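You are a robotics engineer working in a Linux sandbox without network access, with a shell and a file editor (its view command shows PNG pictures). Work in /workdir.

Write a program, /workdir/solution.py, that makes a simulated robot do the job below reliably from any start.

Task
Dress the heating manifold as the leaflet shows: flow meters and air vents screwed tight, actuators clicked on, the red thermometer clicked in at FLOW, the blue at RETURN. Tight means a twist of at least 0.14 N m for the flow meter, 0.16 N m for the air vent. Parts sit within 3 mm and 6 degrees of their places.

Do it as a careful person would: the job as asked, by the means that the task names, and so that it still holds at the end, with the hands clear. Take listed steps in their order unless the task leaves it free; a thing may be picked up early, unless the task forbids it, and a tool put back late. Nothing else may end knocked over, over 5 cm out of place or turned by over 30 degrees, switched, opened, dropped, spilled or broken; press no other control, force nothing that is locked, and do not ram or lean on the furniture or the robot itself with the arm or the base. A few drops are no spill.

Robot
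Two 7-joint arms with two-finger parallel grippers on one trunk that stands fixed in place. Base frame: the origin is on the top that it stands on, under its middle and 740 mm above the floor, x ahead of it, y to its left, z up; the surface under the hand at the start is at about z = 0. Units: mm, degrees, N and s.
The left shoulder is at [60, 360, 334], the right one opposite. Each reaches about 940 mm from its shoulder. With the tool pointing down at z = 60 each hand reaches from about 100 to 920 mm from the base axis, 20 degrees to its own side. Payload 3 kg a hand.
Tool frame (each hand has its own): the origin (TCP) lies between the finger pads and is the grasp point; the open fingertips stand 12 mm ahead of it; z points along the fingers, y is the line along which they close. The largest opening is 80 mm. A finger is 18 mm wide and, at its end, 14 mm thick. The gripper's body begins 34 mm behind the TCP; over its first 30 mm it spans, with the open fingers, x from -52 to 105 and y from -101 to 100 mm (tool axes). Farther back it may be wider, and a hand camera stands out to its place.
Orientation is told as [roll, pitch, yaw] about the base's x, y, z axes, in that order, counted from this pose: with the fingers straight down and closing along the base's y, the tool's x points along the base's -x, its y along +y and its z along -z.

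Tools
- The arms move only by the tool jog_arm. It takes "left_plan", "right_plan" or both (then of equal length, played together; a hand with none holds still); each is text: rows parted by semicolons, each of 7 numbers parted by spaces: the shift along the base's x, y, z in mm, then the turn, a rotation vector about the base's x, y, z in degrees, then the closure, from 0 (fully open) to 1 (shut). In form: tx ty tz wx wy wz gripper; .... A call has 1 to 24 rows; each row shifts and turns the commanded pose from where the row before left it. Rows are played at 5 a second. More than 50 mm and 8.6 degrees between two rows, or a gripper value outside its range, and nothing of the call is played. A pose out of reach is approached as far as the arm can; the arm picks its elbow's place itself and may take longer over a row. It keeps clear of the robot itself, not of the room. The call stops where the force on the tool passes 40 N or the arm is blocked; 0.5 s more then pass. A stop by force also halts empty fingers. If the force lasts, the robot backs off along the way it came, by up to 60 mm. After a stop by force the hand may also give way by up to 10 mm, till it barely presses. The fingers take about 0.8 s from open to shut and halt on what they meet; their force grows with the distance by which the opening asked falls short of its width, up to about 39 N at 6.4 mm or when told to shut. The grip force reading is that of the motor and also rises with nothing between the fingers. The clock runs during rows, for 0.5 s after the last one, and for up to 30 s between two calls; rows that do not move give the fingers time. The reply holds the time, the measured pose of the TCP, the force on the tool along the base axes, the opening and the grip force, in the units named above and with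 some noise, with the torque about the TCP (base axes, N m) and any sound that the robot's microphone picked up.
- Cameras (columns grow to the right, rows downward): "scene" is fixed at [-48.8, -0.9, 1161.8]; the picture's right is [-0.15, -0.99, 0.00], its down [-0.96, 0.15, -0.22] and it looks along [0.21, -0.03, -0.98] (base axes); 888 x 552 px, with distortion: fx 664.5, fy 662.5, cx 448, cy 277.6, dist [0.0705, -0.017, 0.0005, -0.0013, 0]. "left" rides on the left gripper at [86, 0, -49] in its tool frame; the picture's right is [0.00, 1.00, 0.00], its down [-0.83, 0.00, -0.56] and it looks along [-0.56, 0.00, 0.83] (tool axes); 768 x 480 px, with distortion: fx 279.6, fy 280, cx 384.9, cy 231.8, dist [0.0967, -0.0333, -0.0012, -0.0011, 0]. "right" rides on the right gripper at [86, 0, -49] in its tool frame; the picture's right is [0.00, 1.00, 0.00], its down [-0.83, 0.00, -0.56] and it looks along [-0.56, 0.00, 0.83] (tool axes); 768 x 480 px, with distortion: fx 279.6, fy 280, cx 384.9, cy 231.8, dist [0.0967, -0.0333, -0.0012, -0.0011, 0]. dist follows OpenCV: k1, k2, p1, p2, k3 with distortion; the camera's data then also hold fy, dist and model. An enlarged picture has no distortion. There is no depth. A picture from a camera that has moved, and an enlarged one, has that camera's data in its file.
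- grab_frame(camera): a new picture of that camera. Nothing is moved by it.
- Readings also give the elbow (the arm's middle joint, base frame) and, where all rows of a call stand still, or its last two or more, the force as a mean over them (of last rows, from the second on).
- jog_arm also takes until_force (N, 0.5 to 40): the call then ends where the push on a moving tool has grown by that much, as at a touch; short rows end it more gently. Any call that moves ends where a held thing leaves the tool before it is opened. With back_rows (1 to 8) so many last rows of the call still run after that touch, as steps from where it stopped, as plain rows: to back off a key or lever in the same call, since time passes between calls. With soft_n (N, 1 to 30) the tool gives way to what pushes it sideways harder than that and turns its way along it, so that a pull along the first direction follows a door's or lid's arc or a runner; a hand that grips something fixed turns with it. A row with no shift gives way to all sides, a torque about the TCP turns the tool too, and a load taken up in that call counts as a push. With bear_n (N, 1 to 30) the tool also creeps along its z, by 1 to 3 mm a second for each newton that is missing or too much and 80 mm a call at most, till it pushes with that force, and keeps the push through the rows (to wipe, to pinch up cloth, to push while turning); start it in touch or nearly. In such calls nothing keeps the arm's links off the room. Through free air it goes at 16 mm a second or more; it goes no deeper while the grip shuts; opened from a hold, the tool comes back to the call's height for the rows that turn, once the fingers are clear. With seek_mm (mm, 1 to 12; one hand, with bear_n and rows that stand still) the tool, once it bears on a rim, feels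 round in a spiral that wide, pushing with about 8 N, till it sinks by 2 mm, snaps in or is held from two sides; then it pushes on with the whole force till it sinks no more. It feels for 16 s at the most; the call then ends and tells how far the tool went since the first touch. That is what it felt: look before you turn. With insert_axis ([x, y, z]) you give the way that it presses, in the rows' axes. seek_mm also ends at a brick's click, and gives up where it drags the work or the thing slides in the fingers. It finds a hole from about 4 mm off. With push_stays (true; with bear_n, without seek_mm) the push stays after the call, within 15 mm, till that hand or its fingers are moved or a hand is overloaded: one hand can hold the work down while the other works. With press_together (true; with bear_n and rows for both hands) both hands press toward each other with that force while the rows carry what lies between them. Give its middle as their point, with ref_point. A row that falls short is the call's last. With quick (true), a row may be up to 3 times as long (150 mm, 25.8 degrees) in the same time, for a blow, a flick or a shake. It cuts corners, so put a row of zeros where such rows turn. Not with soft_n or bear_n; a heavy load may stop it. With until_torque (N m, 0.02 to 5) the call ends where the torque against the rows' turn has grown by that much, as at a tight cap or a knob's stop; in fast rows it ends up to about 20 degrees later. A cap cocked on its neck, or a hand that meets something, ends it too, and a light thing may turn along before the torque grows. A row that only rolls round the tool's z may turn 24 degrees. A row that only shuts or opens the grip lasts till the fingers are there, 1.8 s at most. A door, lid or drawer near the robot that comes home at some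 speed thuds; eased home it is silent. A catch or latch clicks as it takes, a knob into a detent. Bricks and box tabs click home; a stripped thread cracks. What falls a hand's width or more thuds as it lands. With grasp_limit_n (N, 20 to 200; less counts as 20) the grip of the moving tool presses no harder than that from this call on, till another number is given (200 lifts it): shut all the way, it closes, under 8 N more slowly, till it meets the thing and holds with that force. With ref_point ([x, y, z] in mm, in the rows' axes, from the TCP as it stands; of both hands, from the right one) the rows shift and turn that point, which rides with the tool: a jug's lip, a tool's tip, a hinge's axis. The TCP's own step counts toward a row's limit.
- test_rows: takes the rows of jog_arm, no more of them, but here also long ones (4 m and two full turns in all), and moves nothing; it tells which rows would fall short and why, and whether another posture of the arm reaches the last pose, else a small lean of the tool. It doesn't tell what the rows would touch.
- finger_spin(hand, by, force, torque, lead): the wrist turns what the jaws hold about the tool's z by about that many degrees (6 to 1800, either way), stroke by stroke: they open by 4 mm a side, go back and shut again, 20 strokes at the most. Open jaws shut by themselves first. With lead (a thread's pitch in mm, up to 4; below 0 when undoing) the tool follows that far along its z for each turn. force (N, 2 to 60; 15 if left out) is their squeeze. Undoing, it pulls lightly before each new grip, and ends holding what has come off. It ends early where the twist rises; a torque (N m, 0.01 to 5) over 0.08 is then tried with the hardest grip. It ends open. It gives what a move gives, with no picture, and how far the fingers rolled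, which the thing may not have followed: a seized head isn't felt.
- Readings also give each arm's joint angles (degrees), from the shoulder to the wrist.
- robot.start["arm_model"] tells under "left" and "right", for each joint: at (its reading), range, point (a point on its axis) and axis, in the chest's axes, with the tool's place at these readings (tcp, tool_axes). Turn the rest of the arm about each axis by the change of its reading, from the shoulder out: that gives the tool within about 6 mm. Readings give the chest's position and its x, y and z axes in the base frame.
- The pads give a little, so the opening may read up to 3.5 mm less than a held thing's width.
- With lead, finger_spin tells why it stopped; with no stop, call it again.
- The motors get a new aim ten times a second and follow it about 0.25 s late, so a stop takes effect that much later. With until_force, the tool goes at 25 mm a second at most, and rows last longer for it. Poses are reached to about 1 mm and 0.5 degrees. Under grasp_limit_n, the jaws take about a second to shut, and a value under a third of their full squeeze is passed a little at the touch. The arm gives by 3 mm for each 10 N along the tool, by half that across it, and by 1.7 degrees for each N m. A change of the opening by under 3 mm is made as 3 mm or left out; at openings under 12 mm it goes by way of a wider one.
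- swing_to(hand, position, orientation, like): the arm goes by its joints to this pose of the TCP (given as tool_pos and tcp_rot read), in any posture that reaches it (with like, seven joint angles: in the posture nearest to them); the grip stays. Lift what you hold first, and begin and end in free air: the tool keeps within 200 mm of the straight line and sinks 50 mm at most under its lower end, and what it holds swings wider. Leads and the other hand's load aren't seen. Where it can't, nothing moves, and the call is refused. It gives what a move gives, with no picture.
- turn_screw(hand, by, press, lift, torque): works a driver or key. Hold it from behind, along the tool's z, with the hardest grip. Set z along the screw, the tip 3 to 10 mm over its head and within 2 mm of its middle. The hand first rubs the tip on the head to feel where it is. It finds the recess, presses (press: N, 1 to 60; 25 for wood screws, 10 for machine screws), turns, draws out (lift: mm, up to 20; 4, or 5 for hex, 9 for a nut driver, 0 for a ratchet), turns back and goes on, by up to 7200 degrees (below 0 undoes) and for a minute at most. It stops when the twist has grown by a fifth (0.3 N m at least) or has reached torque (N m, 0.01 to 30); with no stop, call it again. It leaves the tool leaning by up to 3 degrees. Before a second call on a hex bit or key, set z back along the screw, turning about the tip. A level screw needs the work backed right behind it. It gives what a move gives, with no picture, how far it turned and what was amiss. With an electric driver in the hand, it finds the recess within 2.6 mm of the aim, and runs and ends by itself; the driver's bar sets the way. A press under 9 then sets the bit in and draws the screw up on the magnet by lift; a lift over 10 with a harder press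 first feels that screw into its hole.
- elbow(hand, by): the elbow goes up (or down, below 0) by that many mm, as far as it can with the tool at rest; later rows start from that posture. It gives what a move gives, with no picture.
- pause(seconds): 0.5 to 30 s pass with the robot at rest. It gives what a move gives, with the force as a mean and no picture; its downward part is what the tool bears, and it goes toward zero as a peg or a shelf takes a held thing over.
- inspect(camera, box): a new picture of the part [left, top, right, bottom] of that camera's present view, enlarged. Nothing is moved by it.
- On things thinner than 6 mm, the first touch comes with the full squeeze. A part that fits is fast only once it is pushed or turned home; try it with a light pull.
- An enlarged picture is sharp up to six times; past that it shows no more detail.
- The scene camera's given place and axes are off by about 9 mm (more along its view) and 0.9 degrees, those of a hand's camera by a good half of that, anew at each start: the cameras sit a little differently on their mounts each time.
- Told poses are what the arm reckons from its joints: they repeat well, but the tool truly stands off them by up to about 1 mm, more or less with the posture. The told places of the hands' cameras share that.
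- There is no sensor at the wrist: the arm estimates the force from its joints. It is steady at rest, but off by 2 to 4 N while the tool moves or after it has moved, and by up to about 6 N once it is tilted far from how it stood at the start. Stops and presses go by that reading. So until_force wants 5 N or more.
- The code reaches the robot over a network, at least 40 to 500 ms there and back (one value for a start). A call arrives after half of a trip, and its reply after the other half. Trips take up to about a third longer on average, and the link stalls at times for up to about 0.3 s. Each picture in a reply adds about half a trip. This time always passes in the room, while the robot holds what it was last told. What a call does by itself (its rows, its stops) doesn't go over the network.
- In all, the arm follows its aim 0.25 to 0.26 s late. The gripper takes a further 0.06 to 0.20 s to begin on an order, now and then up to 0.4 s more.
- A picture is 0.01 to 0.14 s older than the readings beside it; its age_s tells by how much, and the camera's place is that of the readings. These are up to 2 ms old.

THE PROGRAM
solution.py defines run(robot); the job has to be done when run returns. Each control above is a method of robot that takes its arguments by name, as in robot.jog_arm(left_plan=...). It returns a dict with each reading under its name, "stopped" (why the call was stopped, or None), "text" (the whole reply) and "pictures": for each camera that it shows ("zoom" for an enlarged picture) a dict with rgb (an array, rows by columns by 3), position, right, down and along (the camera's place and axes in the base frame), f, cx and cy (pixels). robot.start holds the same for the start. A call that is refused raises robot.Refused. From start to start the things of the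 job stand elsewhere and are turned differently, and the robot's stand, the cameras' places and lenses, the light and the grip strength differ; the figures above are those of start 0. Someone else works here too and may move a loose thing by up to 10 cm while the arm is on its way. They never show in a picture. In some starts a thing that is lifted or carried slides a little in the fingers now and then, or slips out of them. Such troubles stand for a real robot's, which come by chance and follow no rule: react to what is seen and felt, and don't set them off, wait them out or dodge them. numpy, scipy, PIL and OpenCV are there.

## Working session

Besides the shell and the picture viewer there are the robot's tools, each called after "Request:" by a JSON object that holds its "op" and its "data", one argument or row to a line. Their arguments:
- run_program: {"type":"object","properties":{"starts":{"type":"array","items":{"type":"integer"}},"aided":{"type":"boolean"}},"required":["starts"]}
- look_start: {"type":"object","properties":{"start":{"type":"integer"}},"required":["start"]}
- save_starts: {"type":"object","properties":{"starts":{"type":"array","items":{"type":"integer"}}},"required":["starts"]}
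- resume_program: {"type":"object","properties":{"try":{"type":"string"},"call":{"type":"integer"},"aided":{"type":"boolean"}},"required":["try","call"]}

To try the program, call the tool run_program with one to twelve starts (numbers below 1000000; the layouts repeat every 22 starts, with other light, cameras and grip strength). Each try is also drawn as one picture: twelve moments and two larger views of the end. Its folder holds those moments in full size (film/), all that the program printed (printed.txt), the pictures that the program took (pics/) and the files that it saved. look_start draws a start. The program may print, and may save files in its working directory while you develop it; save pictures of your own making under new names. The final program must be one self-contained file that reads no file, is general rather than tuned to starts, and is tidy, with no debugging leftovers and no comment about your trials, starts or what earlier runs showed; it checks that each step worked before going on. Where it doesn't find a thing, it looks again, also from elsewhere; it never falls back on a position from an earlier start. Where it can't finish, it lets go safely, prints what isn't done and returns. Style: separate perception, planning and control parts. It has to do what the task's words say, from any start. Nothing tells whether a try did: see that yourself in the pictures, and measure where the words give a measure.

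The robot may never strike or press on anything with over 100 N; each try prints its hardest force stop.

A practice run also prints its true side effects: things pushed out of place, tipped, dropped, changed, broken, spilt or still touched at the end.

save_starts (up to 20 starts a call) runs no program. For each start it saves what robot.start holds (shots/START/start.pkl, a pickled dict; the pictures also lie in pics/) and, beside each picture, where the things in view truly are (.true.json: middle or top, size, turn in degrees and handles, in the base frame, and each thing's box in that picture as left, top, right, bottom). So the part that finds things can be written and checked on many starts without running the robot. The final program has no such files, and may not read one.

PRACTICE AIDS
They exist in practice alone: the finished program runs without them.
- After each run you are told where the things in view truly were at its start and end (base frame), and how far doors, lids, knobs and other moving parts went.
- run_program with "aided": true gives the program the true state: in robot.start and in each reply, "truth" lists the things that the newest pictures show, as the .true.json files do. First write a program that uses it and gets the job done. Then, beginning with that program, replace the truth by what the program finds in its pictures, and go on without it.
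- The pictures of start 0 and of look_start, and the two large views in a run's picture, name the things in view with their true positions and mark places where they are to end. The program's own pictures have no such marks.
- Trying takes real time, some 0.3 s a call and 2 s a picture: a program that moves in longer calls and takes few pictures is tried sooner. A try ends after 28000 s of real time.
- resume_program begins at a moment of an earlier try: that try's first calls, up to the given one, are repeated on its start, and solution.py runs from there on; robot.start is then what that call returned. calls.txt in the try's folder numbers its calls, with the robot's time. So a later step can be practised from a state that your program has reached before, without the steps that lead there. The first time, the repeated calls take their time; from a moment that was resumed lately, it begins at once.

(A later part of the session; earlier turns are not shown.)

View /workdir/v/ortho1.png

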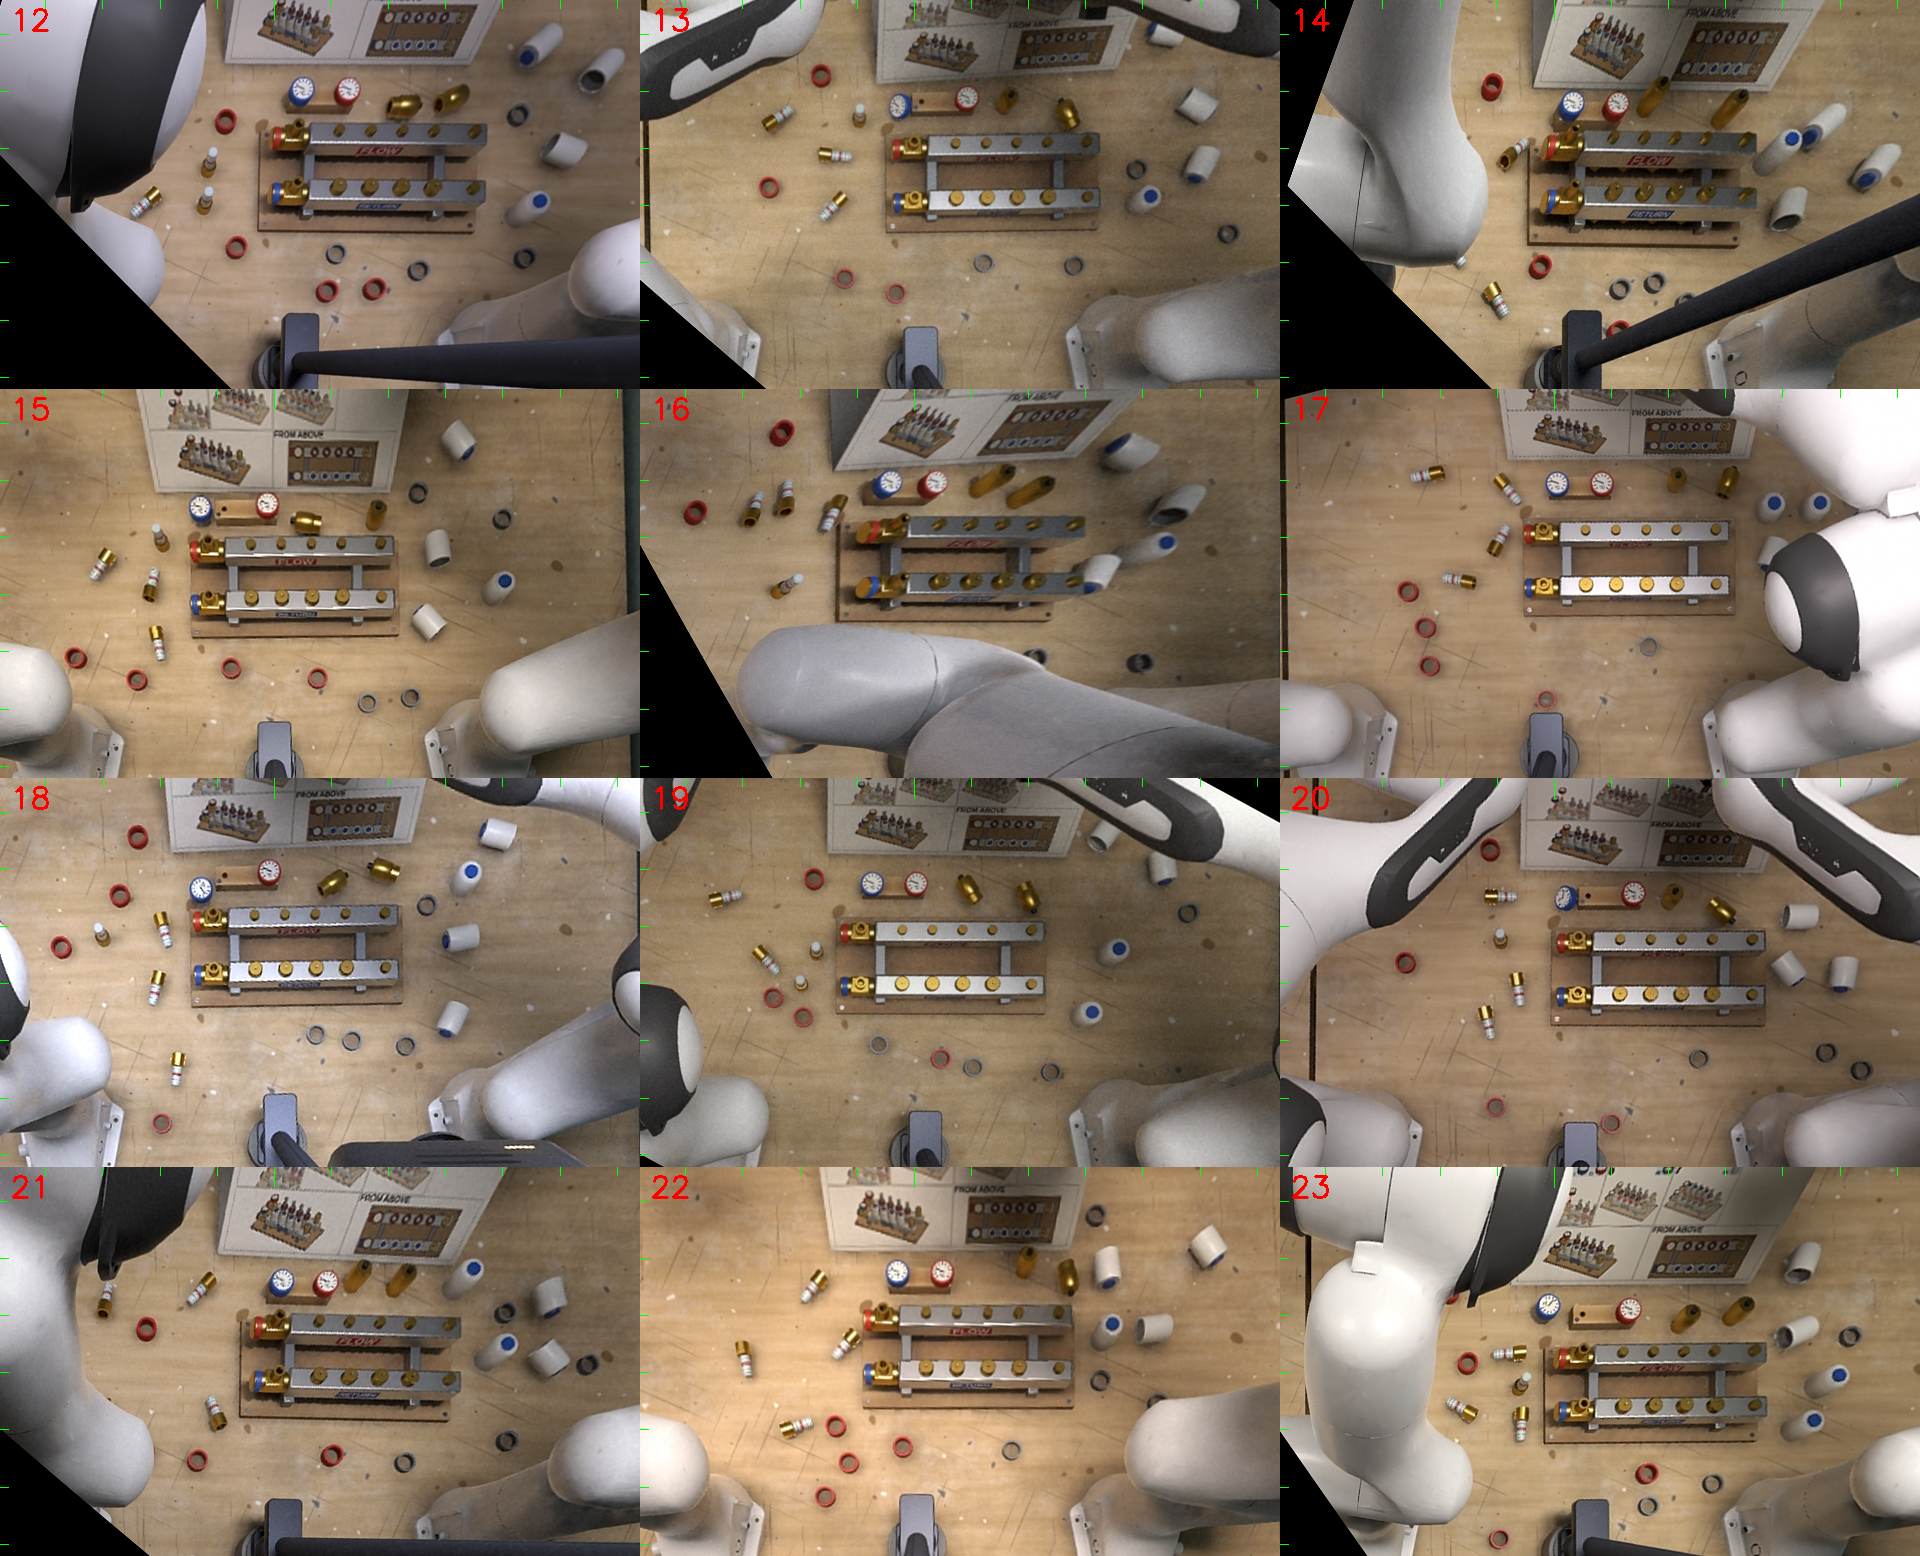

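```bash
cd /workdir; mkdir -p dev; cat > dev/base.py <<'E'
import numpy as np, cv2, pickle
from scipy.spatial.transform import Rotation as Rot
R0=np.diag([-1.,1,-1])
def rot_of(rpy): return Rot.from_euler('xyz',rpy,degrees=True).as_matrix()@R0
def rpy_of(R): return Rot.from_matrix(R@R0.T).as_euler('xyz',degrees=True)
def rv(v): return Rot.from_rotvec(np.radians(v)).as_matrix()
class A:
    def __init__(s,robot):
        s.r=robot; s.last=robot.start; s.g={'left':0.,'right':0.}
    def pose(s,h): return np.array(s.last[h+'_tool_pos']),rot_of(s.last[h+'_tcp_rot'])
    def go(s,h,p,R=None,g=None,step=40,**k):
        p0,Ra=s.pose(h); R=Ra if R is None else R
        if g is not None: s.g[h]=g
        w=np.degrees(Rot.from_matrix(R@Ra.T).as_rotvec()); d=np.array(p)-p0
        n=int(max(1,np.ceil(np.linalg.norm(d)/step),np.ceil(np.linalg.norm(w)/8)))
        row=' '.join('%.3f'%x for x in [*(d/n),*(w/n),s.g[h]])
        while n>0:
            m=min(n,24); n-=m
            s.last=s.r.jog_arm(**{h+'_plan':';'.join([row]*m)},**k)
            if s.last['stopped']: print('STOP',s.last['stopped']); break
        return s.last
E
cat dev/base.py > solution.py; cat >> solution.py <<'E'
def run(robot):
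    a=A(robot)
    print(robot.start.keys())
    r=a.go('right',[480,-50,300],rot_of([0,0,0]))
    print(r['text']); print(r['pictures'].keys(), r.keys())
    r=robot.inspect(camera='right',box=[200,100,600,480]); print(r['text']); print({k:{a:(b if a!='rgb' else b.shape) for a,b in v.items()} for k,v in r['pictures'].items()})
    r=robot.inspect(camera='right',box=[180,150,400,320])
    r=robot.inspect(camera='right',box=[380,150,600,320])
    r=a.go('right',[330,-60,200],rot_of([0,0,0]))
    r=robot.inspect(camera='right',box=[150,0,650,300])
    r=a.go('right',[250,-60,160],rot_of([0,0,0]))
    r=robot.inspect(camera='right',box=[150,0,650,300])
    r=robot.grab_frame(camera='right'); print(r['text'])
E
```

```text
(no output)
```

Request:
{"op": "run_program", "data": {
  "starts": [0],
  "aided": true
}}

```text
start 0: the program ran to its end; ended at 6 s after 9 calls; force stops 0; side effects: none; picture: runs/003_start0/film.png
truly, at the start (base frame, mm): locking collar middle [149.0, 119.0, 8.0], turned 125.0 degrees; adapter ring middle [254.0, -422.0, 6.0], turned 124.0 degrees; locking collar middle [90.0, 160.0, 8.0], turned -8.0 degrees; adapter ring middle [172.0, -166.0, 6.0], turned -134.0 degrees; locking collar middle [213.0, 142.0, 8.0], turned -172.0 degrees; adapter ring middle [585.0, -314.0, 6.0], turned 143.0 degrees; locking collar middle [177.0, 25.0, 8.0], turned -61.0 degrees; adapter ring middle [294.0, -322.0, 6.0], turned -150.0 degrees; flow meter middle [353.0, 126.0, 11.0], turned 136.0 degrees; valve actuator middle [368.0, -325.0, 27.0], turned -66.0 degrees; flow meter middle [213.0, 209.0, 11.0], turned -69.0 degrees; valve actuator middle [377.0, -410.0, 21.0], turned -35.0 degrees; flow meter middle [454.0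, 182.0, 11.0], turned 139.0 degrees; valve actuator middle [478.0, -328.0, 21.0], turned -125.0 degrees; flow meter middle [328.0, 299.0, 11.0], turned -170.0 degrees; valve actuator middle [515.0, -504.0, 21.0], turned -98.0 degrees
truly, at the end (base frame, mm): locking collar middle [149.0, 119.0, 8.0], turned 125.0 degrees; locking collar middle [90.0, 160.0, 8.0], turned -8.0 degrees; adapter ring middle [172.0, -166.0, 6.0], turned -134.0 degrees; locking collar middle [213.0, 142.0, 8.0], turned -172.0 degrees; adapter ring middle [585.0, -314.0, 6.0], turned 143.0 degrees; locking collar middle [177.0, 25.0, 8.0], turned -61.0 degrees; adapter ring middle [294.0, -322.0, 6.0], turned -150.0 degrees; flow meter middle [353.0, 126.0, 11.0], turned 136.0 degrees; valve actuator middle [368.0, -325.0, 27.0], turned -66.0 degrees; flow meter middle [213.0, 209.0, 11.0], turned -69.0 degrees; valve actuator middle [377.0, -410.0, 21.0], turned -35.0 degrees; flow meter middle [454.0, 182.0, 11.0], turned 139.0 degrees; valve actuator middle [478.0, -328.0, 21.0], turned -125.0 degrees; flow meter middle [328.0, 299.0, 11.0], turned -170.0 degrees; valve actuator middle [515.0, -504.0, 21.0], turned -98.0 degrees; air vent middle [490.0, -189.0, 27.0], turned -89.0 degrees
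dict_keys(['stopped', 'text', 'time', 'left_tool_pos', 'left_tcp_rot', 'left_wrist_force', 'left_torque', 'left_grip_width', 'left_gripper_force', 'left_joint angles', 'left_elbow', 'right_tool_pos', 'right_tcp_rot', 'right_wrist_force', 'right_torque', 'right_grip_width', 'right_gripper_force', 'right_joint angles', 'right_elbow', 'chest position', 'chest axes', 'truth', 'pictures', 'arm_model'])
time: 1.9
left_tool_pos: [542.0, 397.3, 275.4]
left_tcp_rot: [0.0, 0.0, 0.0]
left_wrist_force: [0.2, 0.1, -0.2]
left_torque: [-0.02, -0.01, 0.07]
left_grip_width: 80.0
left_gripper_force: 0.1
left_joint angles: [-1.7, -6.9, -2.6, 135.5, -0.4, 51.4, -4.1]
left_elbow: [104.0, 364.9, 658.1]
right_tool_pos: [480.4, -50.9, 299.5]
right_tcp_rot: [0.0, -0.1, -0.1]
right_wrist_force: [-0.9, -0.4, 0.4]
right_torque: [0.1, -0.3, 0.11]
right_grip_width: 80.0
right_gripper_force: 0.0
right_joint angles: [24.1, -2.4, 12.1, 126.4, 0.5, 55.9, 36.0]
right_elbow: [113.9, -317.0, 653.2]
right joints allow a turn about the tool's z of: [80.0, -240.0]
chest position: [-0.0, -0.2, 334.1]
chest axes: [[1.0, 0.0, 0.0], [0.0, 1.0, 0.0], [0.0, 0.0, 1.0]]
dict_keys([]) dict_keys(['stopped', 'text', 'time', 'left_tool_pos', 'left_tcp_rot', 'left_wrist_force', 'left_torque', 'left_grip_width', 'left_gripper_force', 'left_joint angles', 'left_elbow', 'right_tool_pos', 'right_tcp_rot', 'right_wrist_force', 'right_torque', 'right_grip_width', 'right_gripper_force', 'right_joint angles', 'right_elbow', "right joints allow a turn about the tool's z of", 'chest position', 'chest axes', 'truth', 'pictures'])
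1.31 times; it has an f, cx and cy of its own
{'zoom': {'position': array([393.5, -50.6, 347.8]), 'right': array([2.1e-03, 1.0e+00, 1.0e-04]), 'down': array([ 0.8262, -0.0019,  0.5633]), 'along': array([ 0.5633, -0.001 , -0.8263]), 'f': 367.4, 'cx': 365.3, 'cy': 169.3, 'age_s': 0.045, 'rgb': (480, 768, 3)}}
taken
```

```bash
cd /workdir; ls -R runs | head -60; cat runs/003_start0/calls.txt; cat runs/003_start0/pics/*zoom*.json | head -c 1500
```

```text
runs:
003_start0

runs/003_start0:
calls.txt
film
film.png
pics
printed.txt
solution.py

runs/003_start0/film:
00_0s.png
01_0s.png
02_0s.png
03_6s.png
04_6s.png
05_6s.png
06_6s.png
07_6s.png
08_6s.png
09_6s.png
10_6s.png
11_6s.png

runs/003_start0/pics:
000_left.json
000_left.png
000_right.json
000_right.png
000_scene.json
000_scene.png
002_zoom.json
002_zoom.png
003_zoom.json
003_zoom.png
004_zoom.json
004_zoom.png
006_zoom.json
006_zoom.png
009_zoom.json
009_zoom.png
010_right.json
010_right.png
1 1.9 s jog_arm
2 2.0 s inspect
3 2.1 s inspect
4 2.2 s inspect
5 4.5 s jog_arm
6 4.5 s inspect
7 5.8 s jog_arm
8 5.8 s inspect
9 5.9 s grab_frame
{"position": [393.5, -50.6, 347.8], "right": [0.0021, 1.0, 0.0001], "down": [0.8262, -0.0019, 0.5633], "along": [0.5633, -0.001, -0.8263], "f": 367.4, "cx": 365.3, "cy": 169.3, "age_s": 0.045}{"position": [393.5, -50.6, 347.8], "right": [0.0022, 1.0, 0.0001], "down": [0.8263, -0.0019, 0.5633], "along": [0.5633, -0.0011, -0.8263], "f": 797.4, "cx": 642.8, "cy": 230.7, "age_s": 0.049}{"position": [393.5, -50.6, 347.8], "right": [0.0022, 1.0, 0.0], "down": [0.8263, -0.0019, 0.5633], "along": [0.5633, -0.0011, -0.8263], "f": 797.0, "cx": 96.2, "cy": 230.8, "age_s": 0.039}{"position": [243.0, -58.4, 248.7], "right": [0.0014, 1.0, 0.0003], "down": [0.8263, -0.0013, 0.5632], "along": [0.5632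, -0.0006, -0.8263], "f": 452.7, "cx": 361.1, "cy": 363.5, "age_s": 0.032}{"position": [162.6, -61.1, 208.8], "right": [-0.0054, 1.0, 0.0026], "down": [0.829, 0.003, 0.5592], "along": [0.5592, 0.0052, -0.829], "f": 452.7, "cx": 361.1, "cy": 363.5, "age_s": 0.05}
```

```bash
cd /workdir; cat > dev/mont.py <<'E'
import sys,numpy as np
from PIL import Image,ImageDraw
# usage: mont.py out cols scale [r]files...
out,cols,sc=sys.argv[1],int(sys.argv[2]),float(sys.argv[3])
ims=[]
for f in sys.argv[4:]:
    rot=f.startswith('@'); f=f.lstrip('@')
    im=Image.open(f).convert('RGB')
    if rot: im=im.rotate(180)
    im=im.resize((int(im.width*sc),int(im.height*sc)),Image.LANCZOS)
    ImageDraw.Draw(im).text((3,3),f.split('/')[-1],fill=(0,255,0)); ims.append(im)
w=max(i.width for i in ims); h=max(i.height for i in ims)
W=Image.new('RGB',(w*cols,h*((len(ims)+cols-1)//cols)))
for k,i in enumerate(ims): W.paste(i,((k%cols)*w,(k//cols)*h))
W.save(out)
E
P=runs/003_start0/pics; python3 dev/mont.py v/m.png 2 1 @$P/004_zoom.png @$P/003_zoom.png @$P/002_zoom.png @$P/006_zoom.png @$P/009_zoom.png @$P/010_right.png
```

```text
(no output)
```

View /workdir/v/m.png

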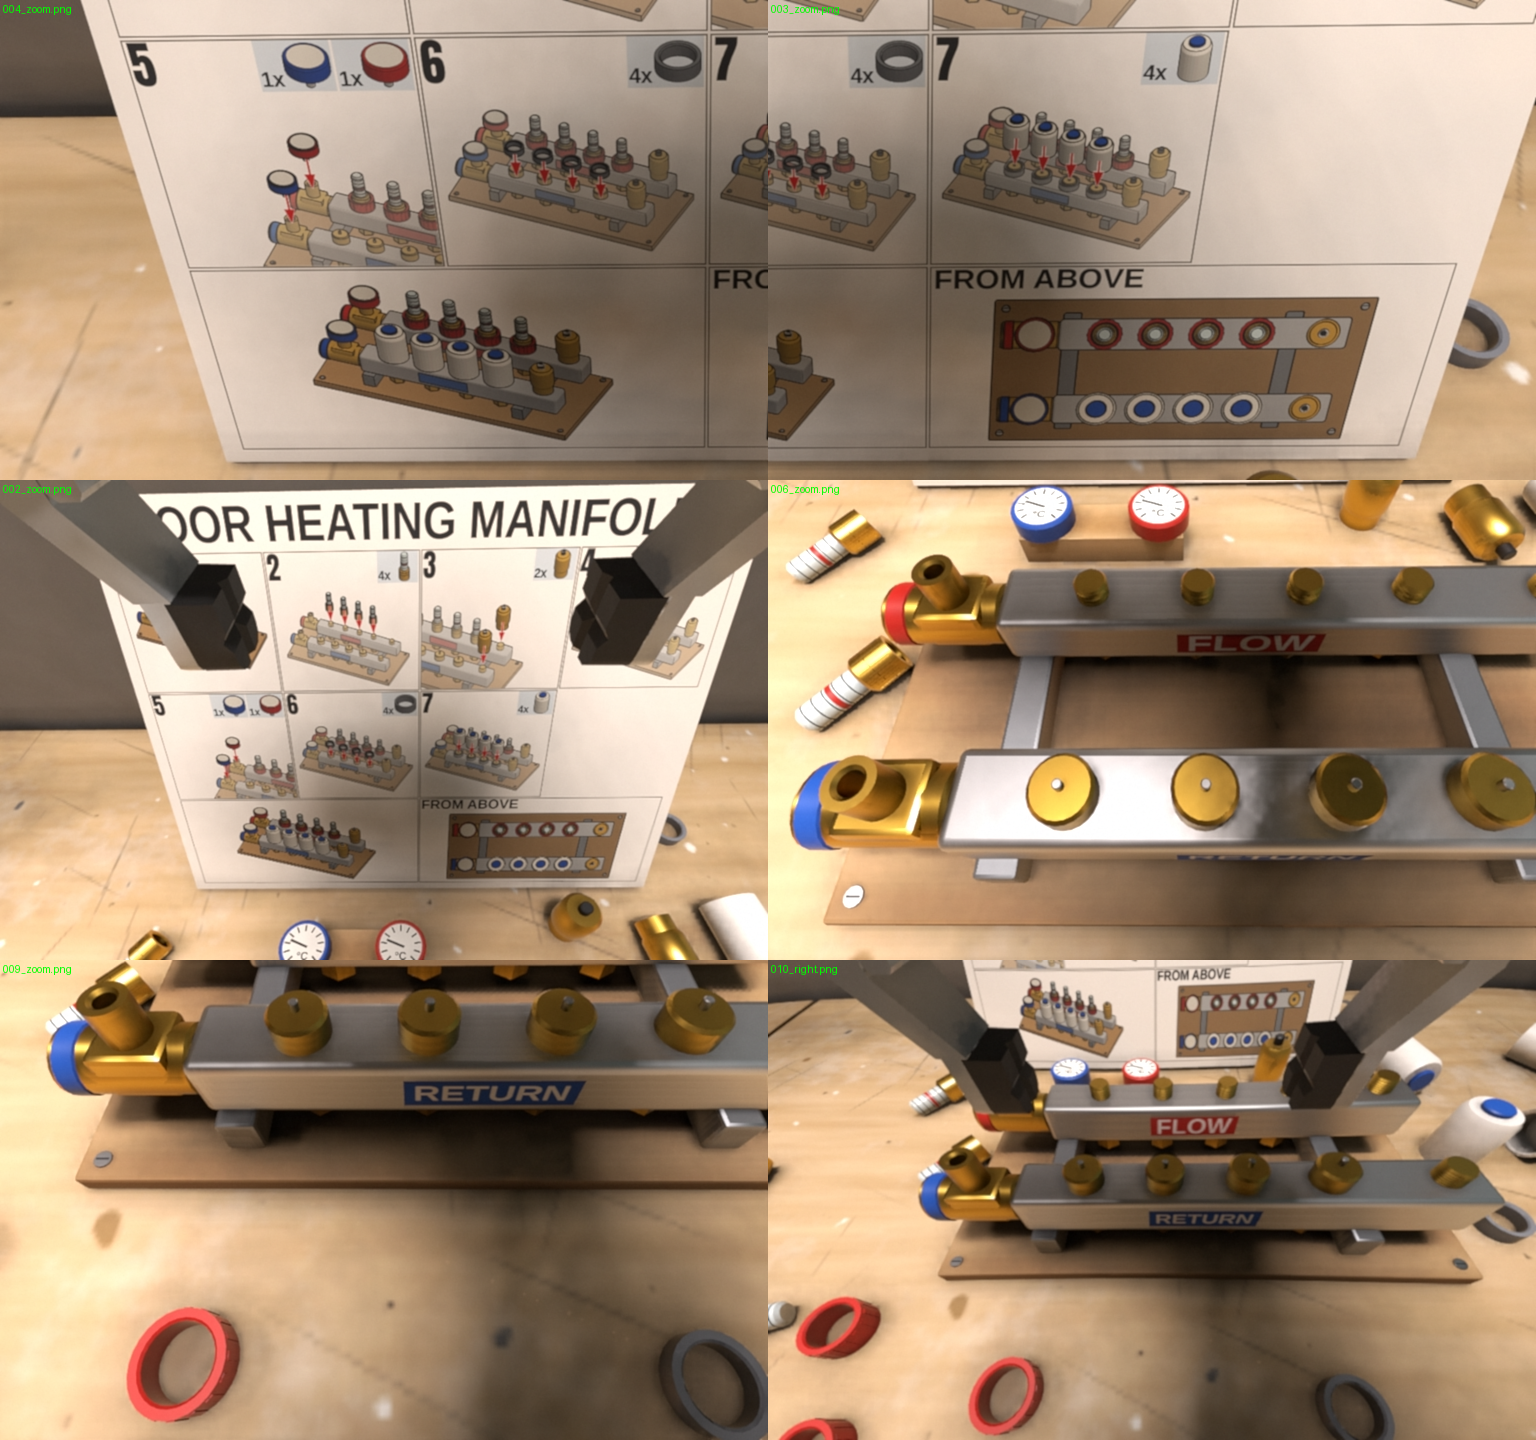

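```bash
cd /workdir; cat dev/base.py > solution.py; cat >> solution.py <<'E'
def zoom(a,h,P,rad):
    p=a.r.grab_frame(camera=h)['pictures'][h]
    q=np.array(P)-p['position']; z=q@p['along']
    u=p['f']*(q@p['right'])/z+p['cx']; v=p['f']*(q@p['down'])/z+p['cy']; r=p['f']*rad/z
    r=a.r.inspect(camera=h,box=[int(u-1.6*r),int(v-r),int(u+1.6*r),int(v+r)])
    print(r['text']); return r
def look(a,h,P,yaw,el,dist,rad):
    # camera axis at elevation el below horizontal, heading yaw
    R=rv([0,0,yaw])@rv([0,el-56,0])@R0
    al=R@np.array([-.56,0,.83]); c=np.array(P)-al*dist
    p=c-R@np.array([86,0,-49])
    a.go(h,p,R); print(p,a.last[h+'_tool_pos'])
    return zoom(a,h,P,rad)
def run(robot):
    a=A(robot)
    r=a.go('right',[500,-120,370],rot_of([0,0,0]))
    zoom(a,'right',[690,-150,160],90)
    zoom(a,'right',[690,-50,160],90)
    r=a.go('right',[350,-200,300],rot_of([0,0,0]))
    look(a,'right',[480,-220,20],0,56,200,45)
    look(a,'right',[368,-325,25],0,56,200,45)
    look(a,'right',[377,-410,20],0,56,180,45)
    look(a,'right',[478,-328,20],0,56,180,45)
    look(a,'right',[294,-322,5],0,56,170,30)
    a.go('right',[300,-350,300])
    a.go('left',[400,300,300])
    look(a,'left',[465,20,30],0,56,220,50)
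    look(a,'left',[353,126,10],0,56,170,35)
    look(a,'left',[213,142,10],0,56,170,30)
    a.go('left',[300,200,250])
    print(pickle.dumps(0))
    for t in a.last['truth']: print(t)
E
```

```text
(no output)
```

Request:
{"op": "run_program", "data": {
  "starts": [0],
  "aided": true
}}

```text
start 0: the program ran to its end; ended at 25 s after 33 calls; force stops 0; side effects: none; picture: runs/004_start0/film.png
truly, at the start (base frame, mm): locking collar middle [149.0, 119.0, 8.0], turned 125.0 degrees; adapter ring middle [254.0, -422.0, 6.0], turned 124.0 degrees; locking collar middle [90.0, 160.0, 8.0], turned -8.0 degrees; adapter ring middle [172.0, -166.0, 6.0], turned -134.0 degrees; locking collar middle [213.0, 142.0, 8.0], turned -172.0 degrees; adapter ring middle [585.0, -314.0, 6.0], turned 143.0 degrees; locking collar middle [177.0, 25.0, 8.0], turned -61.0 degrees; adapter ring middle [294.0, -322.0, 6.0], turned -150.0 degrees; flow meter middle [353.0, 126.0, 11.0], turned 136.0 degrees; valve actuator middle [368.0, -325.0, 27.0], turned -66.0 degrees; flow meter middle [213.0, 209.0, 11.0], turned -69.0 degrees; valve actuator middle [377.0, -410.0, 21.0], turned -35.0 degrees; flow meter middle [454.0, 182.0, 11.0], turned 139.0 degrees; valve actuator middle [478.0, -328.0, 21.0], turned -125.0 degrees; flow meter middle [328.0, 299.0, 11.0], turned -170.0 degrees; valve actuator middle [515.0, -504.0, 21.0], turned -98.0 degrees
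truly, at the end (base frame, mm): locking collar middle [149.0, 119.0, 8.0], turned 125.0 degrees; adapter ring middle [254.0, -422.0, 6.0], turned 124.0 degrees; locking collar middle [90.0, 160.0, 8.0], turned -8.0 degrees; locking collar middle [213.0, 142.0, 8.0], turned -172.0 degrees; adapter ring middle [585.0, -314.0, 6.0], turned 143.0 degrees; locking collar middle [177.0, 25.0, 8.0], turned -61.0 degrees; adapter ring middle [294.0, -322.0, 6.0], turned -150.0 degrees; flow meter middle [353.0, 126.0, 11.0], turned 136.0 degrees; valve actuator middle [368.0, -325.0, 27.0], turned -66.0 degrees; flow meter middle [213.0, 209.0, 11.0], turned -69.0 degrees; valve actuator middle [377.0, -410.0, 21.0], turned -35.0 degrees; flow meter middle [454.0, 182.0, 11.0], turned 139.0 degrees; valve actuator middle [478.0, -328.0, 21.0], turned -125.0 degrees; flow meter middle [328.0, 299.0, 11.0], turned -170.0 degrees; valve actuator middle [515.0, -504.0, 21.0], turned -98.0 degrees; air vent middle [490.0, -189.0, 27.0], turned -89.0 degrees
s own
[427.8  20.  163.6] [427.9, 20.2, 163.3]
3.77 times; it has an f, cx and cy of its own
[343.8 126.  102.1] [343.7, 127.0, 102.3]
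4.20 times; it has an f, cx and cy of its own
[203.8 142.  102.1] [204.0, 141.2, 101.6]
4.87 times; it has an f, cx and cy of its own
b'\x80\x04K\x00.'
{'name': 'locking collar', 'centre': [149.0, 119.0, 8.0], 'size': [34.0, 34.0, 16.0], 'yaw': 125.0, 'tilt': 0, 'foot_top_z': [0.0, 16.0]}
{'name': 'adapter ring', 'centre': [254.0, -422.0, 6.0], 'size': [33.0, 33.0, 11.0], 'yaw': 124.0, 'tilt': 0, 'foot_top_z': [0.0, 11.0]}
{'name': 'locking collar', 'centre': [90.0, 160.0, 8.0], 'size': [34.0, 34.0, 16.0], 'yaw': -8.0, 'tilt': 0, 'foot_top_z': [0.0, 16.0]}
{'name': 'adapter ring', 'centre': [172.0, -166.0, 6.0], 'size': [33.0, 33.0, 11.0], 'yaw': -134.0, 'tilt': 0, 'foot_top_z': [0.0, 11.0]}
{'name': 'locking collar', 'centre': [213.0, 142.0, 8.0], 'size': [34.0, 34.0, 16.0], 'yaw': -172.0, 'tilt': 0, 'foot_top_z': [0.0, 16.0]}
{'name': 'adapter ring', 'centre': [585.0, -314.0, 6.0], 'size': [33.0, 33.0, 11.0], 'yaw': 143.0, 'tilt': 0, 'foot_top_z': [0.0, 11.0]}
{'name': 'locking collar', 'centre': [177.0, 25.0, 8.0], 'size': [34.0, 34.0, 16.0], 'yaw': -61.0, 'tilt': 0, 'foot_top_z': [0.0, 16.0]}
{'name': 'adapter ring', 'centre': [294.0, -322.0, 6.0], 'size': [33.0, 33.0, 11.0], 'yaw': -150.0, 'tilt': 0, 'foot_top_z': [0.0, 11.0]}
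{'name': 'flow meter', 'centre': [353.0, 126.0, 11.0], 'size': [24.0, 24.0, 56.0], 'yaw': 136.0, 'tilt': 97, 'foot_top_z': [-4.0, 26.0]}
{'name': 'valve actuator', 'centre': [368.0, -325.0, 27.0], 'size': [41.0, 41.0, 53.0], 'yaw': -66.0, 'tilt': 0, 'foot_top_z': [0.0, 53.0]}
{'name': 'flow meter', 'centre': [213.0, 209.0, 11.0], 'size': [24.0, 24.0, 56.0], 'yaw': -69.0, 'tilt': 97, 'foot_top_z': [-4.0, 26.0]}
{'name': 'valve actuator', 'centre': [377.0, -410.0, 21.0], 'size': [41.0, 41.0, 53.0], 'yaw': -35.0, 'tilt': 90, 'foot_top_z': [0.0, 41.0]}
{'name': 'flow meter', 'centre': [454.0, 182.0, 11.0], 'size': [24.0, 24.0, 56.0], 'yaw': 139.0, 'tilt': 97, 'foot_top_z': [-4.0, 26.0]}
{'name': 'valve actuator', 'centre': [478.0, -328.0, 21.0], 'size': [41.0, 41.0, 53.0], 'yaw': -125.0, 'tilt': 90, 'foot_top_z': [0.0, 41.0]}
{'name': 'flow meter', 'centre': [328.0, 299.0, 11.0], 'size': [24.0, 24.0, 56.0], 'yaw': -170.0, 'tilt': 97, 'foot_top_z': [-4.0, 26.0]}
{'name': 'valve actuator', 'centre': [515.0, -504.0, 21.0], 'size': [41.0, 41.0, 53.0], 'yaw': -98.0, 'tilt': 90, 'foot_top_z': [0.0, 41.0]}
```

```bash
cd /workdir; P=$(ls -d runs/* | tail -1)/pics; python3 dev/mont.py v/m.png 3 0.8 $(ls $P/*zoom.png | sed 's/^/@/')
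```

```text
(no output)
```

View /workdir/v/m.png

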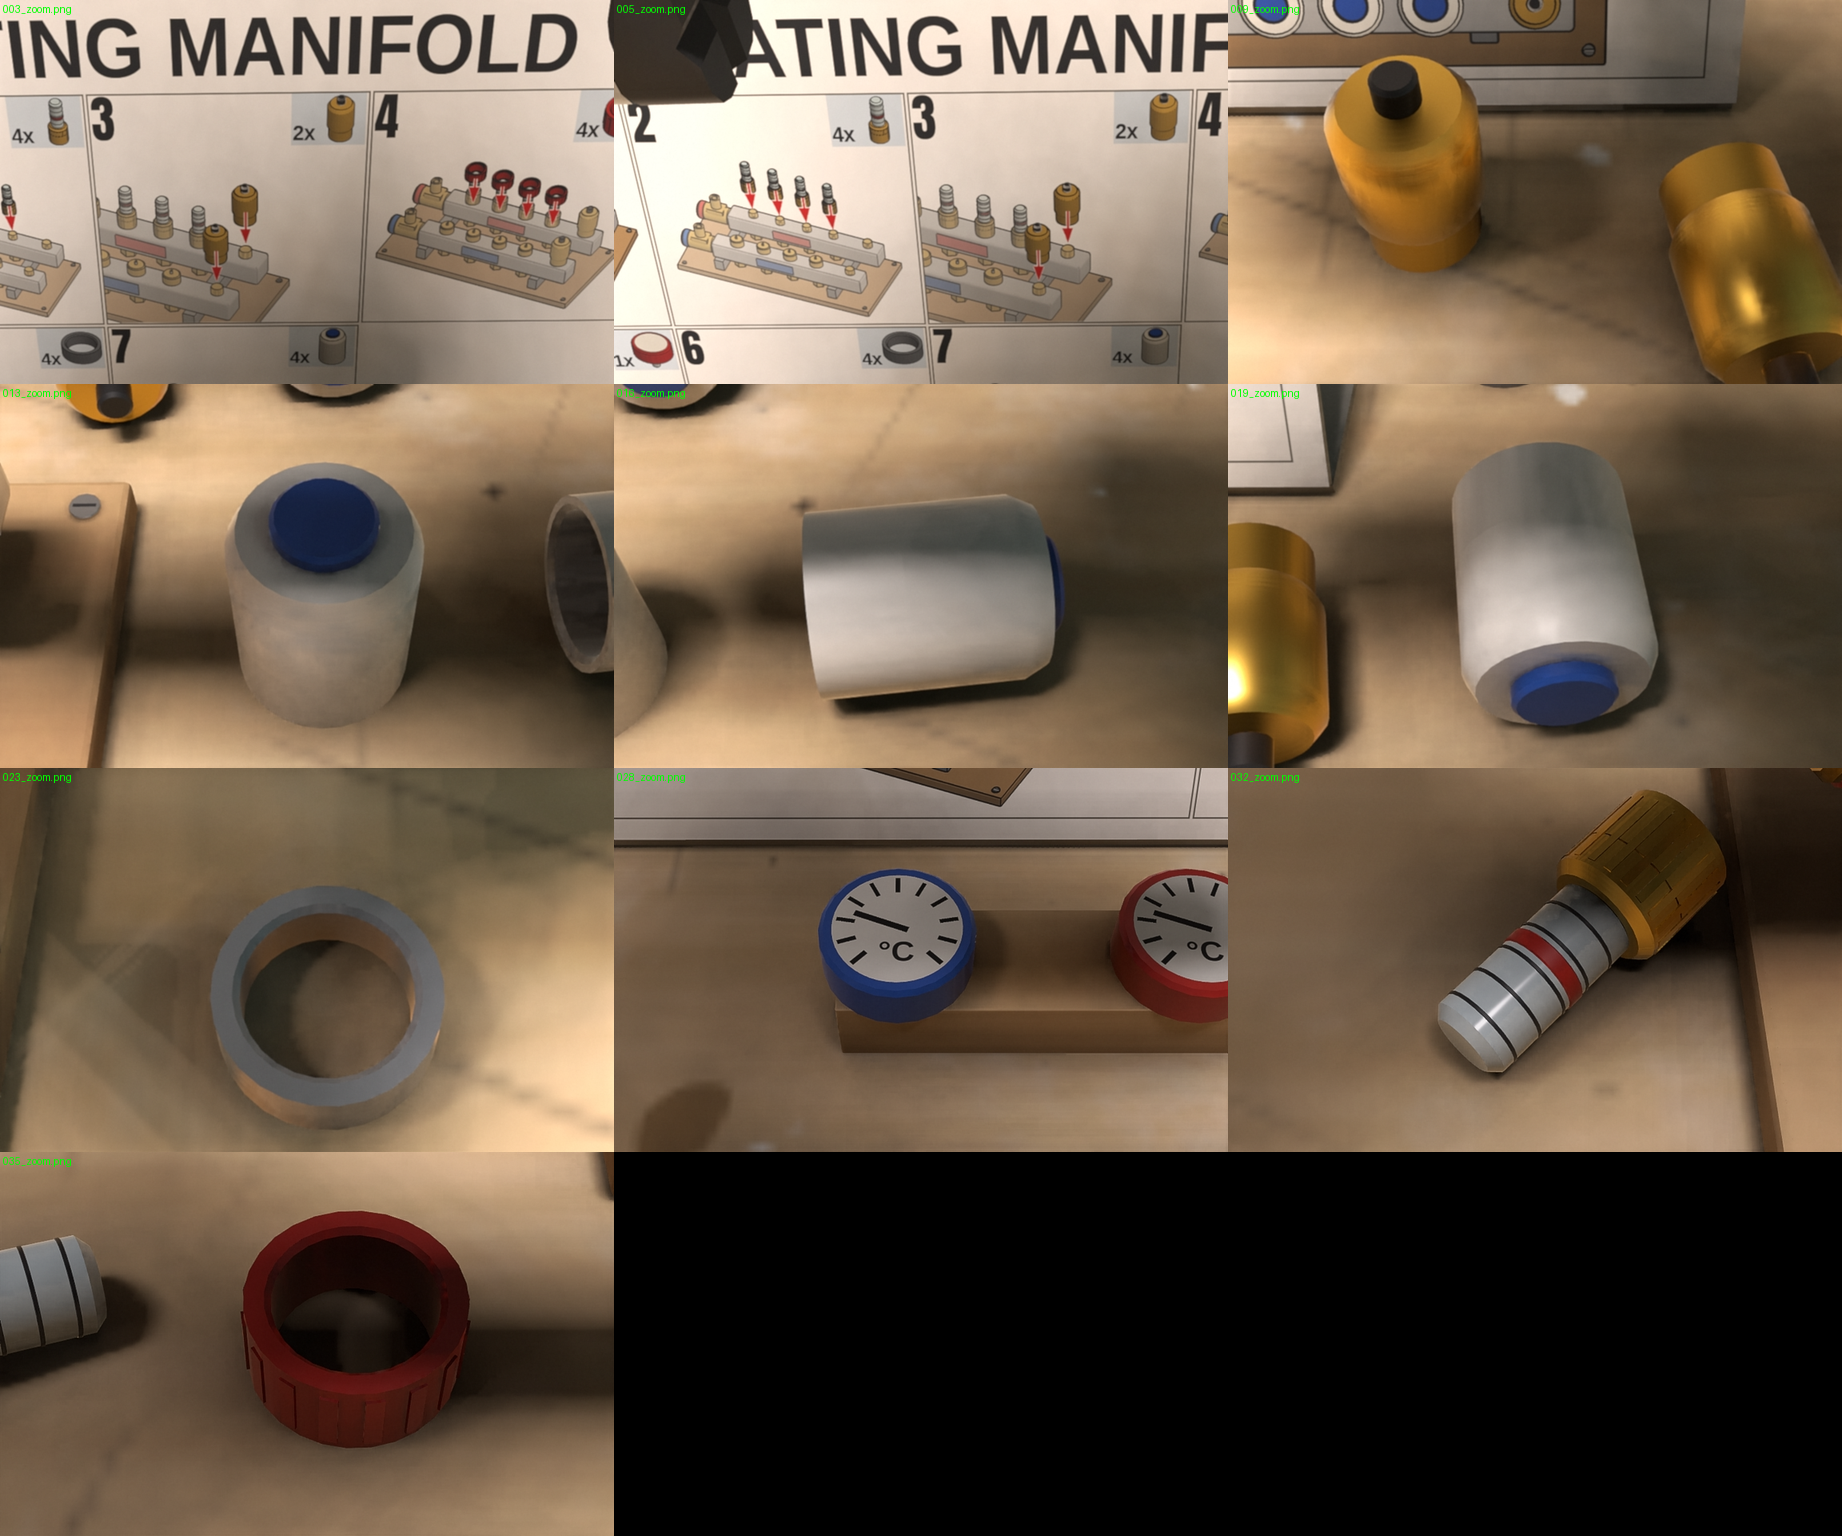

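```bash
cd /workdir; cat >> dev/base.py <<'E'
def zoom(a,h,P,rad):
    p0,R=a.pose(h); c=p0+R@np.array([86,0,-49.]); al=R@np.array([-.562,0,.827]); dn=R@np.array([-.827,0,-.562]); rt=R[:,1]
    q=np.array(P)-c; z=q@al; f=279.6
    u=f*(q@rt)/z+384.9; v=f*(q@dn)/z+231.8; r=f*rad/z
    return a.r.inspect(camera=h,box=[int(max(0,u-1.6*r)),int(max(0,v-r)),int(min(768,u+1.6*r)),int(min(480,v+r))])
def look(a,h,P,yaw,el,dist,rad):
    R=rv([0,0,yaw])@rv([0,el-56,0])@R0
    al=R@np.array([-.562,0,.827]); c=np.array(P)-al*dist
    p=c-R@np.array([86,0,-49])
    a.go(h,p,R); a.go(h,p,R); print(p.round(),a.last[h+'_tool_pos'],a.last[h+'_joint angles'])
    return zoom(a,h,P,rad)
E
cat dev/base.py > solution.py; cat >> solution.py <<'E'
def run(robot):
    a=A(robot)
    a.go('right',[400,-200,300],rot_of([0,0,0]))
    a.go('left',[400,397,400])
    look(a,'left',[380,-200,370],-90,5,500,130)
    zoom(a,'left',[400,-200,310],50)
    a.go('right',[400,-200,300],rot_of([0,0,-90]))
    zoom(a,'left',[400,-200,370],130)
    zoom(a,'left',[400,-200,310],50)
    zoom(a,'right',[400,-200,300],40)
    a.go('right',[400,-200,300],rot_of([0,0,-90]),g=1.)
    a.r.pause(seconds=1)
    zoom(a,'right',[400,-200,300],25)
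    print(robot.test_rows(right_plan='0 0 0 0 0 -170 1')['text'])
    print(robot.test_rows(right_plan='0 0 0 0 0 -100 1;900 0 0 0 0 0 1')['text'])
    print(robot.test_rows(right_plan='0 0 0 0 0 100 1;0 0 0 0 0 100 1;0 0 0 0 0 50 1'))
E
```

```text
(no output)
```

Request:
{"op": "run_program", "data": {
  "starts": [0]
}}

```text
start 0: the program ran to its end; ended at 15 s after 16 calls; force stops 0; side effects: none; picture: runs/005_start0/film.png
truly, at the start (base frame, mm): locking collar middle [149.0, 119.0, 8.0], turned 125.0 degrees; adapter ring middle [254.0, -422.0, 6.0], turned 124.0 degrees; locking collar middle [90.0, 160.0, 8.0], turned -8.0 degrees; adapter ring middle [172.0, -166.0, 6.0], turned -134.0 degrees; locking collar middle [213.0, 142.0, 8.0], turned -172.0 degrees; adapter ring middle [585.0, -314.0, 6.0], turned 143.0 degrees; locking collar middle [177.0, 25.0, 8.0], turned -61.0 degrees; adapter ring middle [294.0, -322.0, 6.0], turned -150.0 degrees; flow meter middle [353.0, 126.0, 11.0], turned 136.0 degrees; valve actuator middle [368.0, -325.0, 27.0], turned -66.0 degrees; flow meter middle [213.0, 209.0, 11.0], turned -69.0 degrees; valve actuator middle [377.0, -410.0, 21.0], turned -35.0 degrees; flow meter middle [454.0, 182.0, 11.0], turned 139.0 degrees; valve actuator middle [478.0, -328.0, 21.0], turned -125.0 degrees; flow meter middle [328.0, 299.0, 11.0], turned -170.0 degrees; valve actuator middle [515.0, -504.0, 21.0], turned -98.0 degrees
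truly, at the end (base frame, mm): locking collar middle [149.0, 119.0, 8.0], turned 125.0 degrees; adapter ring middle [254.0, -422.0, 6.0], turned 124.0 degrees; locking collar middle [90.0, 160.0, 8.0], turned -8.0 degrees; adapter ring middle [172.0, -166.0, 6.0], turned -134.0 degrees; locking collar middle [213.0, 142.0, 8.0], turned -172.0 degrees; adapter ring middle [585.0, -314.0, 6.0], turned 143.0 degrees; locking collar middle [177.0, 25.0, 8.0], turned -61.0 degrees; adapter ring middle [294.0, -322.0, 6.0], turned -150.0 degrees; flow meter middle [353.0, 126.0, 11.0], turned 136.0 degrees; valve actuator middle [368.0, -325.0, 27.0], turned -66.0 degrees; flow meter middle [213.0, 209.0, 11.0], turned -69.0 degrees; valve actuator middle [377.0, -410.0, 21.0], turned -35.0 degrees; flow meter middle [454.0, 182.0, 11.0], turned 139.0 degrees; valve actuator middle [478.0, -328.0, 21.0], turned -125.0 degrees; flow meter middle [328.0, 299.0, 11.0], turned -170.0 degrees; valve actuator middle [515.0, -504.0, 21.0], turned -98.0 degrees
[380. 206. 448.] [380.1, 205.9, 448.1] [44.3, -54.0, -31.9, 153.1, 25.7, 59.0, -80.5]
right hand would fall short: row 1 (row 1: the arm would meet the robot's body; short by 0.0 mm and 122.0 degrees; another posture of the arm reaches the last pose)
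right hand would fall short: row 1, 2 (row 1: the arm would meet the robot's body; short by 0.0 mm and 52.0 degrees; no clear posture reaches the last pose from here)
{'stopped': None, 'text': 'every row is in reach', 'every row is in reach': '', 'pictures': {}}
```

```bash
cd /workdir; P=$(ls -d runs/* | tail -1)/pics; python3 dev/mont.py v/m.png 2 1 $(ls $P/*zoom.png | sed 's/^/@/'); cat $P/../printed.txt | cut -c1-400; cat $P/*zoom.json
```

```text
[380. 206. 448.] [380.1, 205.9, 448.1] [44.3, -54.0, -31.9, 153.1, 25.7, 59.0, -80.5]
right hand would fall short: row 1 (row 1: the arm would meet the robot's body; short by 0.0 mm and 122.0 degrees; another posture of the arm reaches the last pose)
right hand would fall short: row 1, 2 (row 1: the arm would meet the robot's body; short by 0.0 mm and 52.0 degrees; no clear posture reaches the last pose from here)
{'stopped': None, 'text': 'every row is in reach', 'every row is in reach': '', 'pictures': {}}
{"position": [380.5, 297.2, 412.4], "right": [1.0, -0.0011, 0.0009], "down": [-0.001, -0.0842, 0.9964], "along": [-0.001, -0.9964, -0.0842], "f": 926.6, "cx": 384.7, "cy": 242.3, "age_s": 0.032}{"position": [380.5, 297.2, 412.5], "right": [1.0, -0.001, 0.001], "down": [-0.0011, -0.0841, 0.9964], "along": [-0.0009, -0.9964, -0.0841], "f": 2411.0, "cx": 292.9, "cy": 529.3, "age_s": 0.046}{"position": [380.5, 297.3, 412.5], "right": [1.0, -0.001, 0.0012], "down": [-0.0013, -0.0841, 0.9964], "along": [-0.0008, -0.9964, -0.0841], "f": 926.6, "cx": 348.1, "cy": 242.3, "age_s": 0.023}{"position": [380.5, 297.3, 412.5], "right": [1.0, -0.001, 0.0012], "down": [-0.0013, -0.0841, 0.9964], "along": [-0.0008, -0.9964, -0.0841], "f": 2411.0, "cx": 288.8, "cy": 529.3, "age_s": 0.026}{"position": [398.7, -113.5, 350.1], "right": [1.0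, -0.0019, 0.0033], "down": [-0.0035, -0.8287, 0.5598], "along": [0.0017, -0.5598, -0.8287], "f": 562.8, "cx": 381.1, "cy": -7.0, "age_s": 0.048}{"position": [399.0, -113.3, 348.0], "right": [1.0, 0.0068, -0.0025], "down": [0.007, -0.8293, 0.5587], "along": [0.0018, -0.5587, -0.8294], "f": 869.8, "cx": 389.0, "cy": -183.1, "age_s": 0.028}
```

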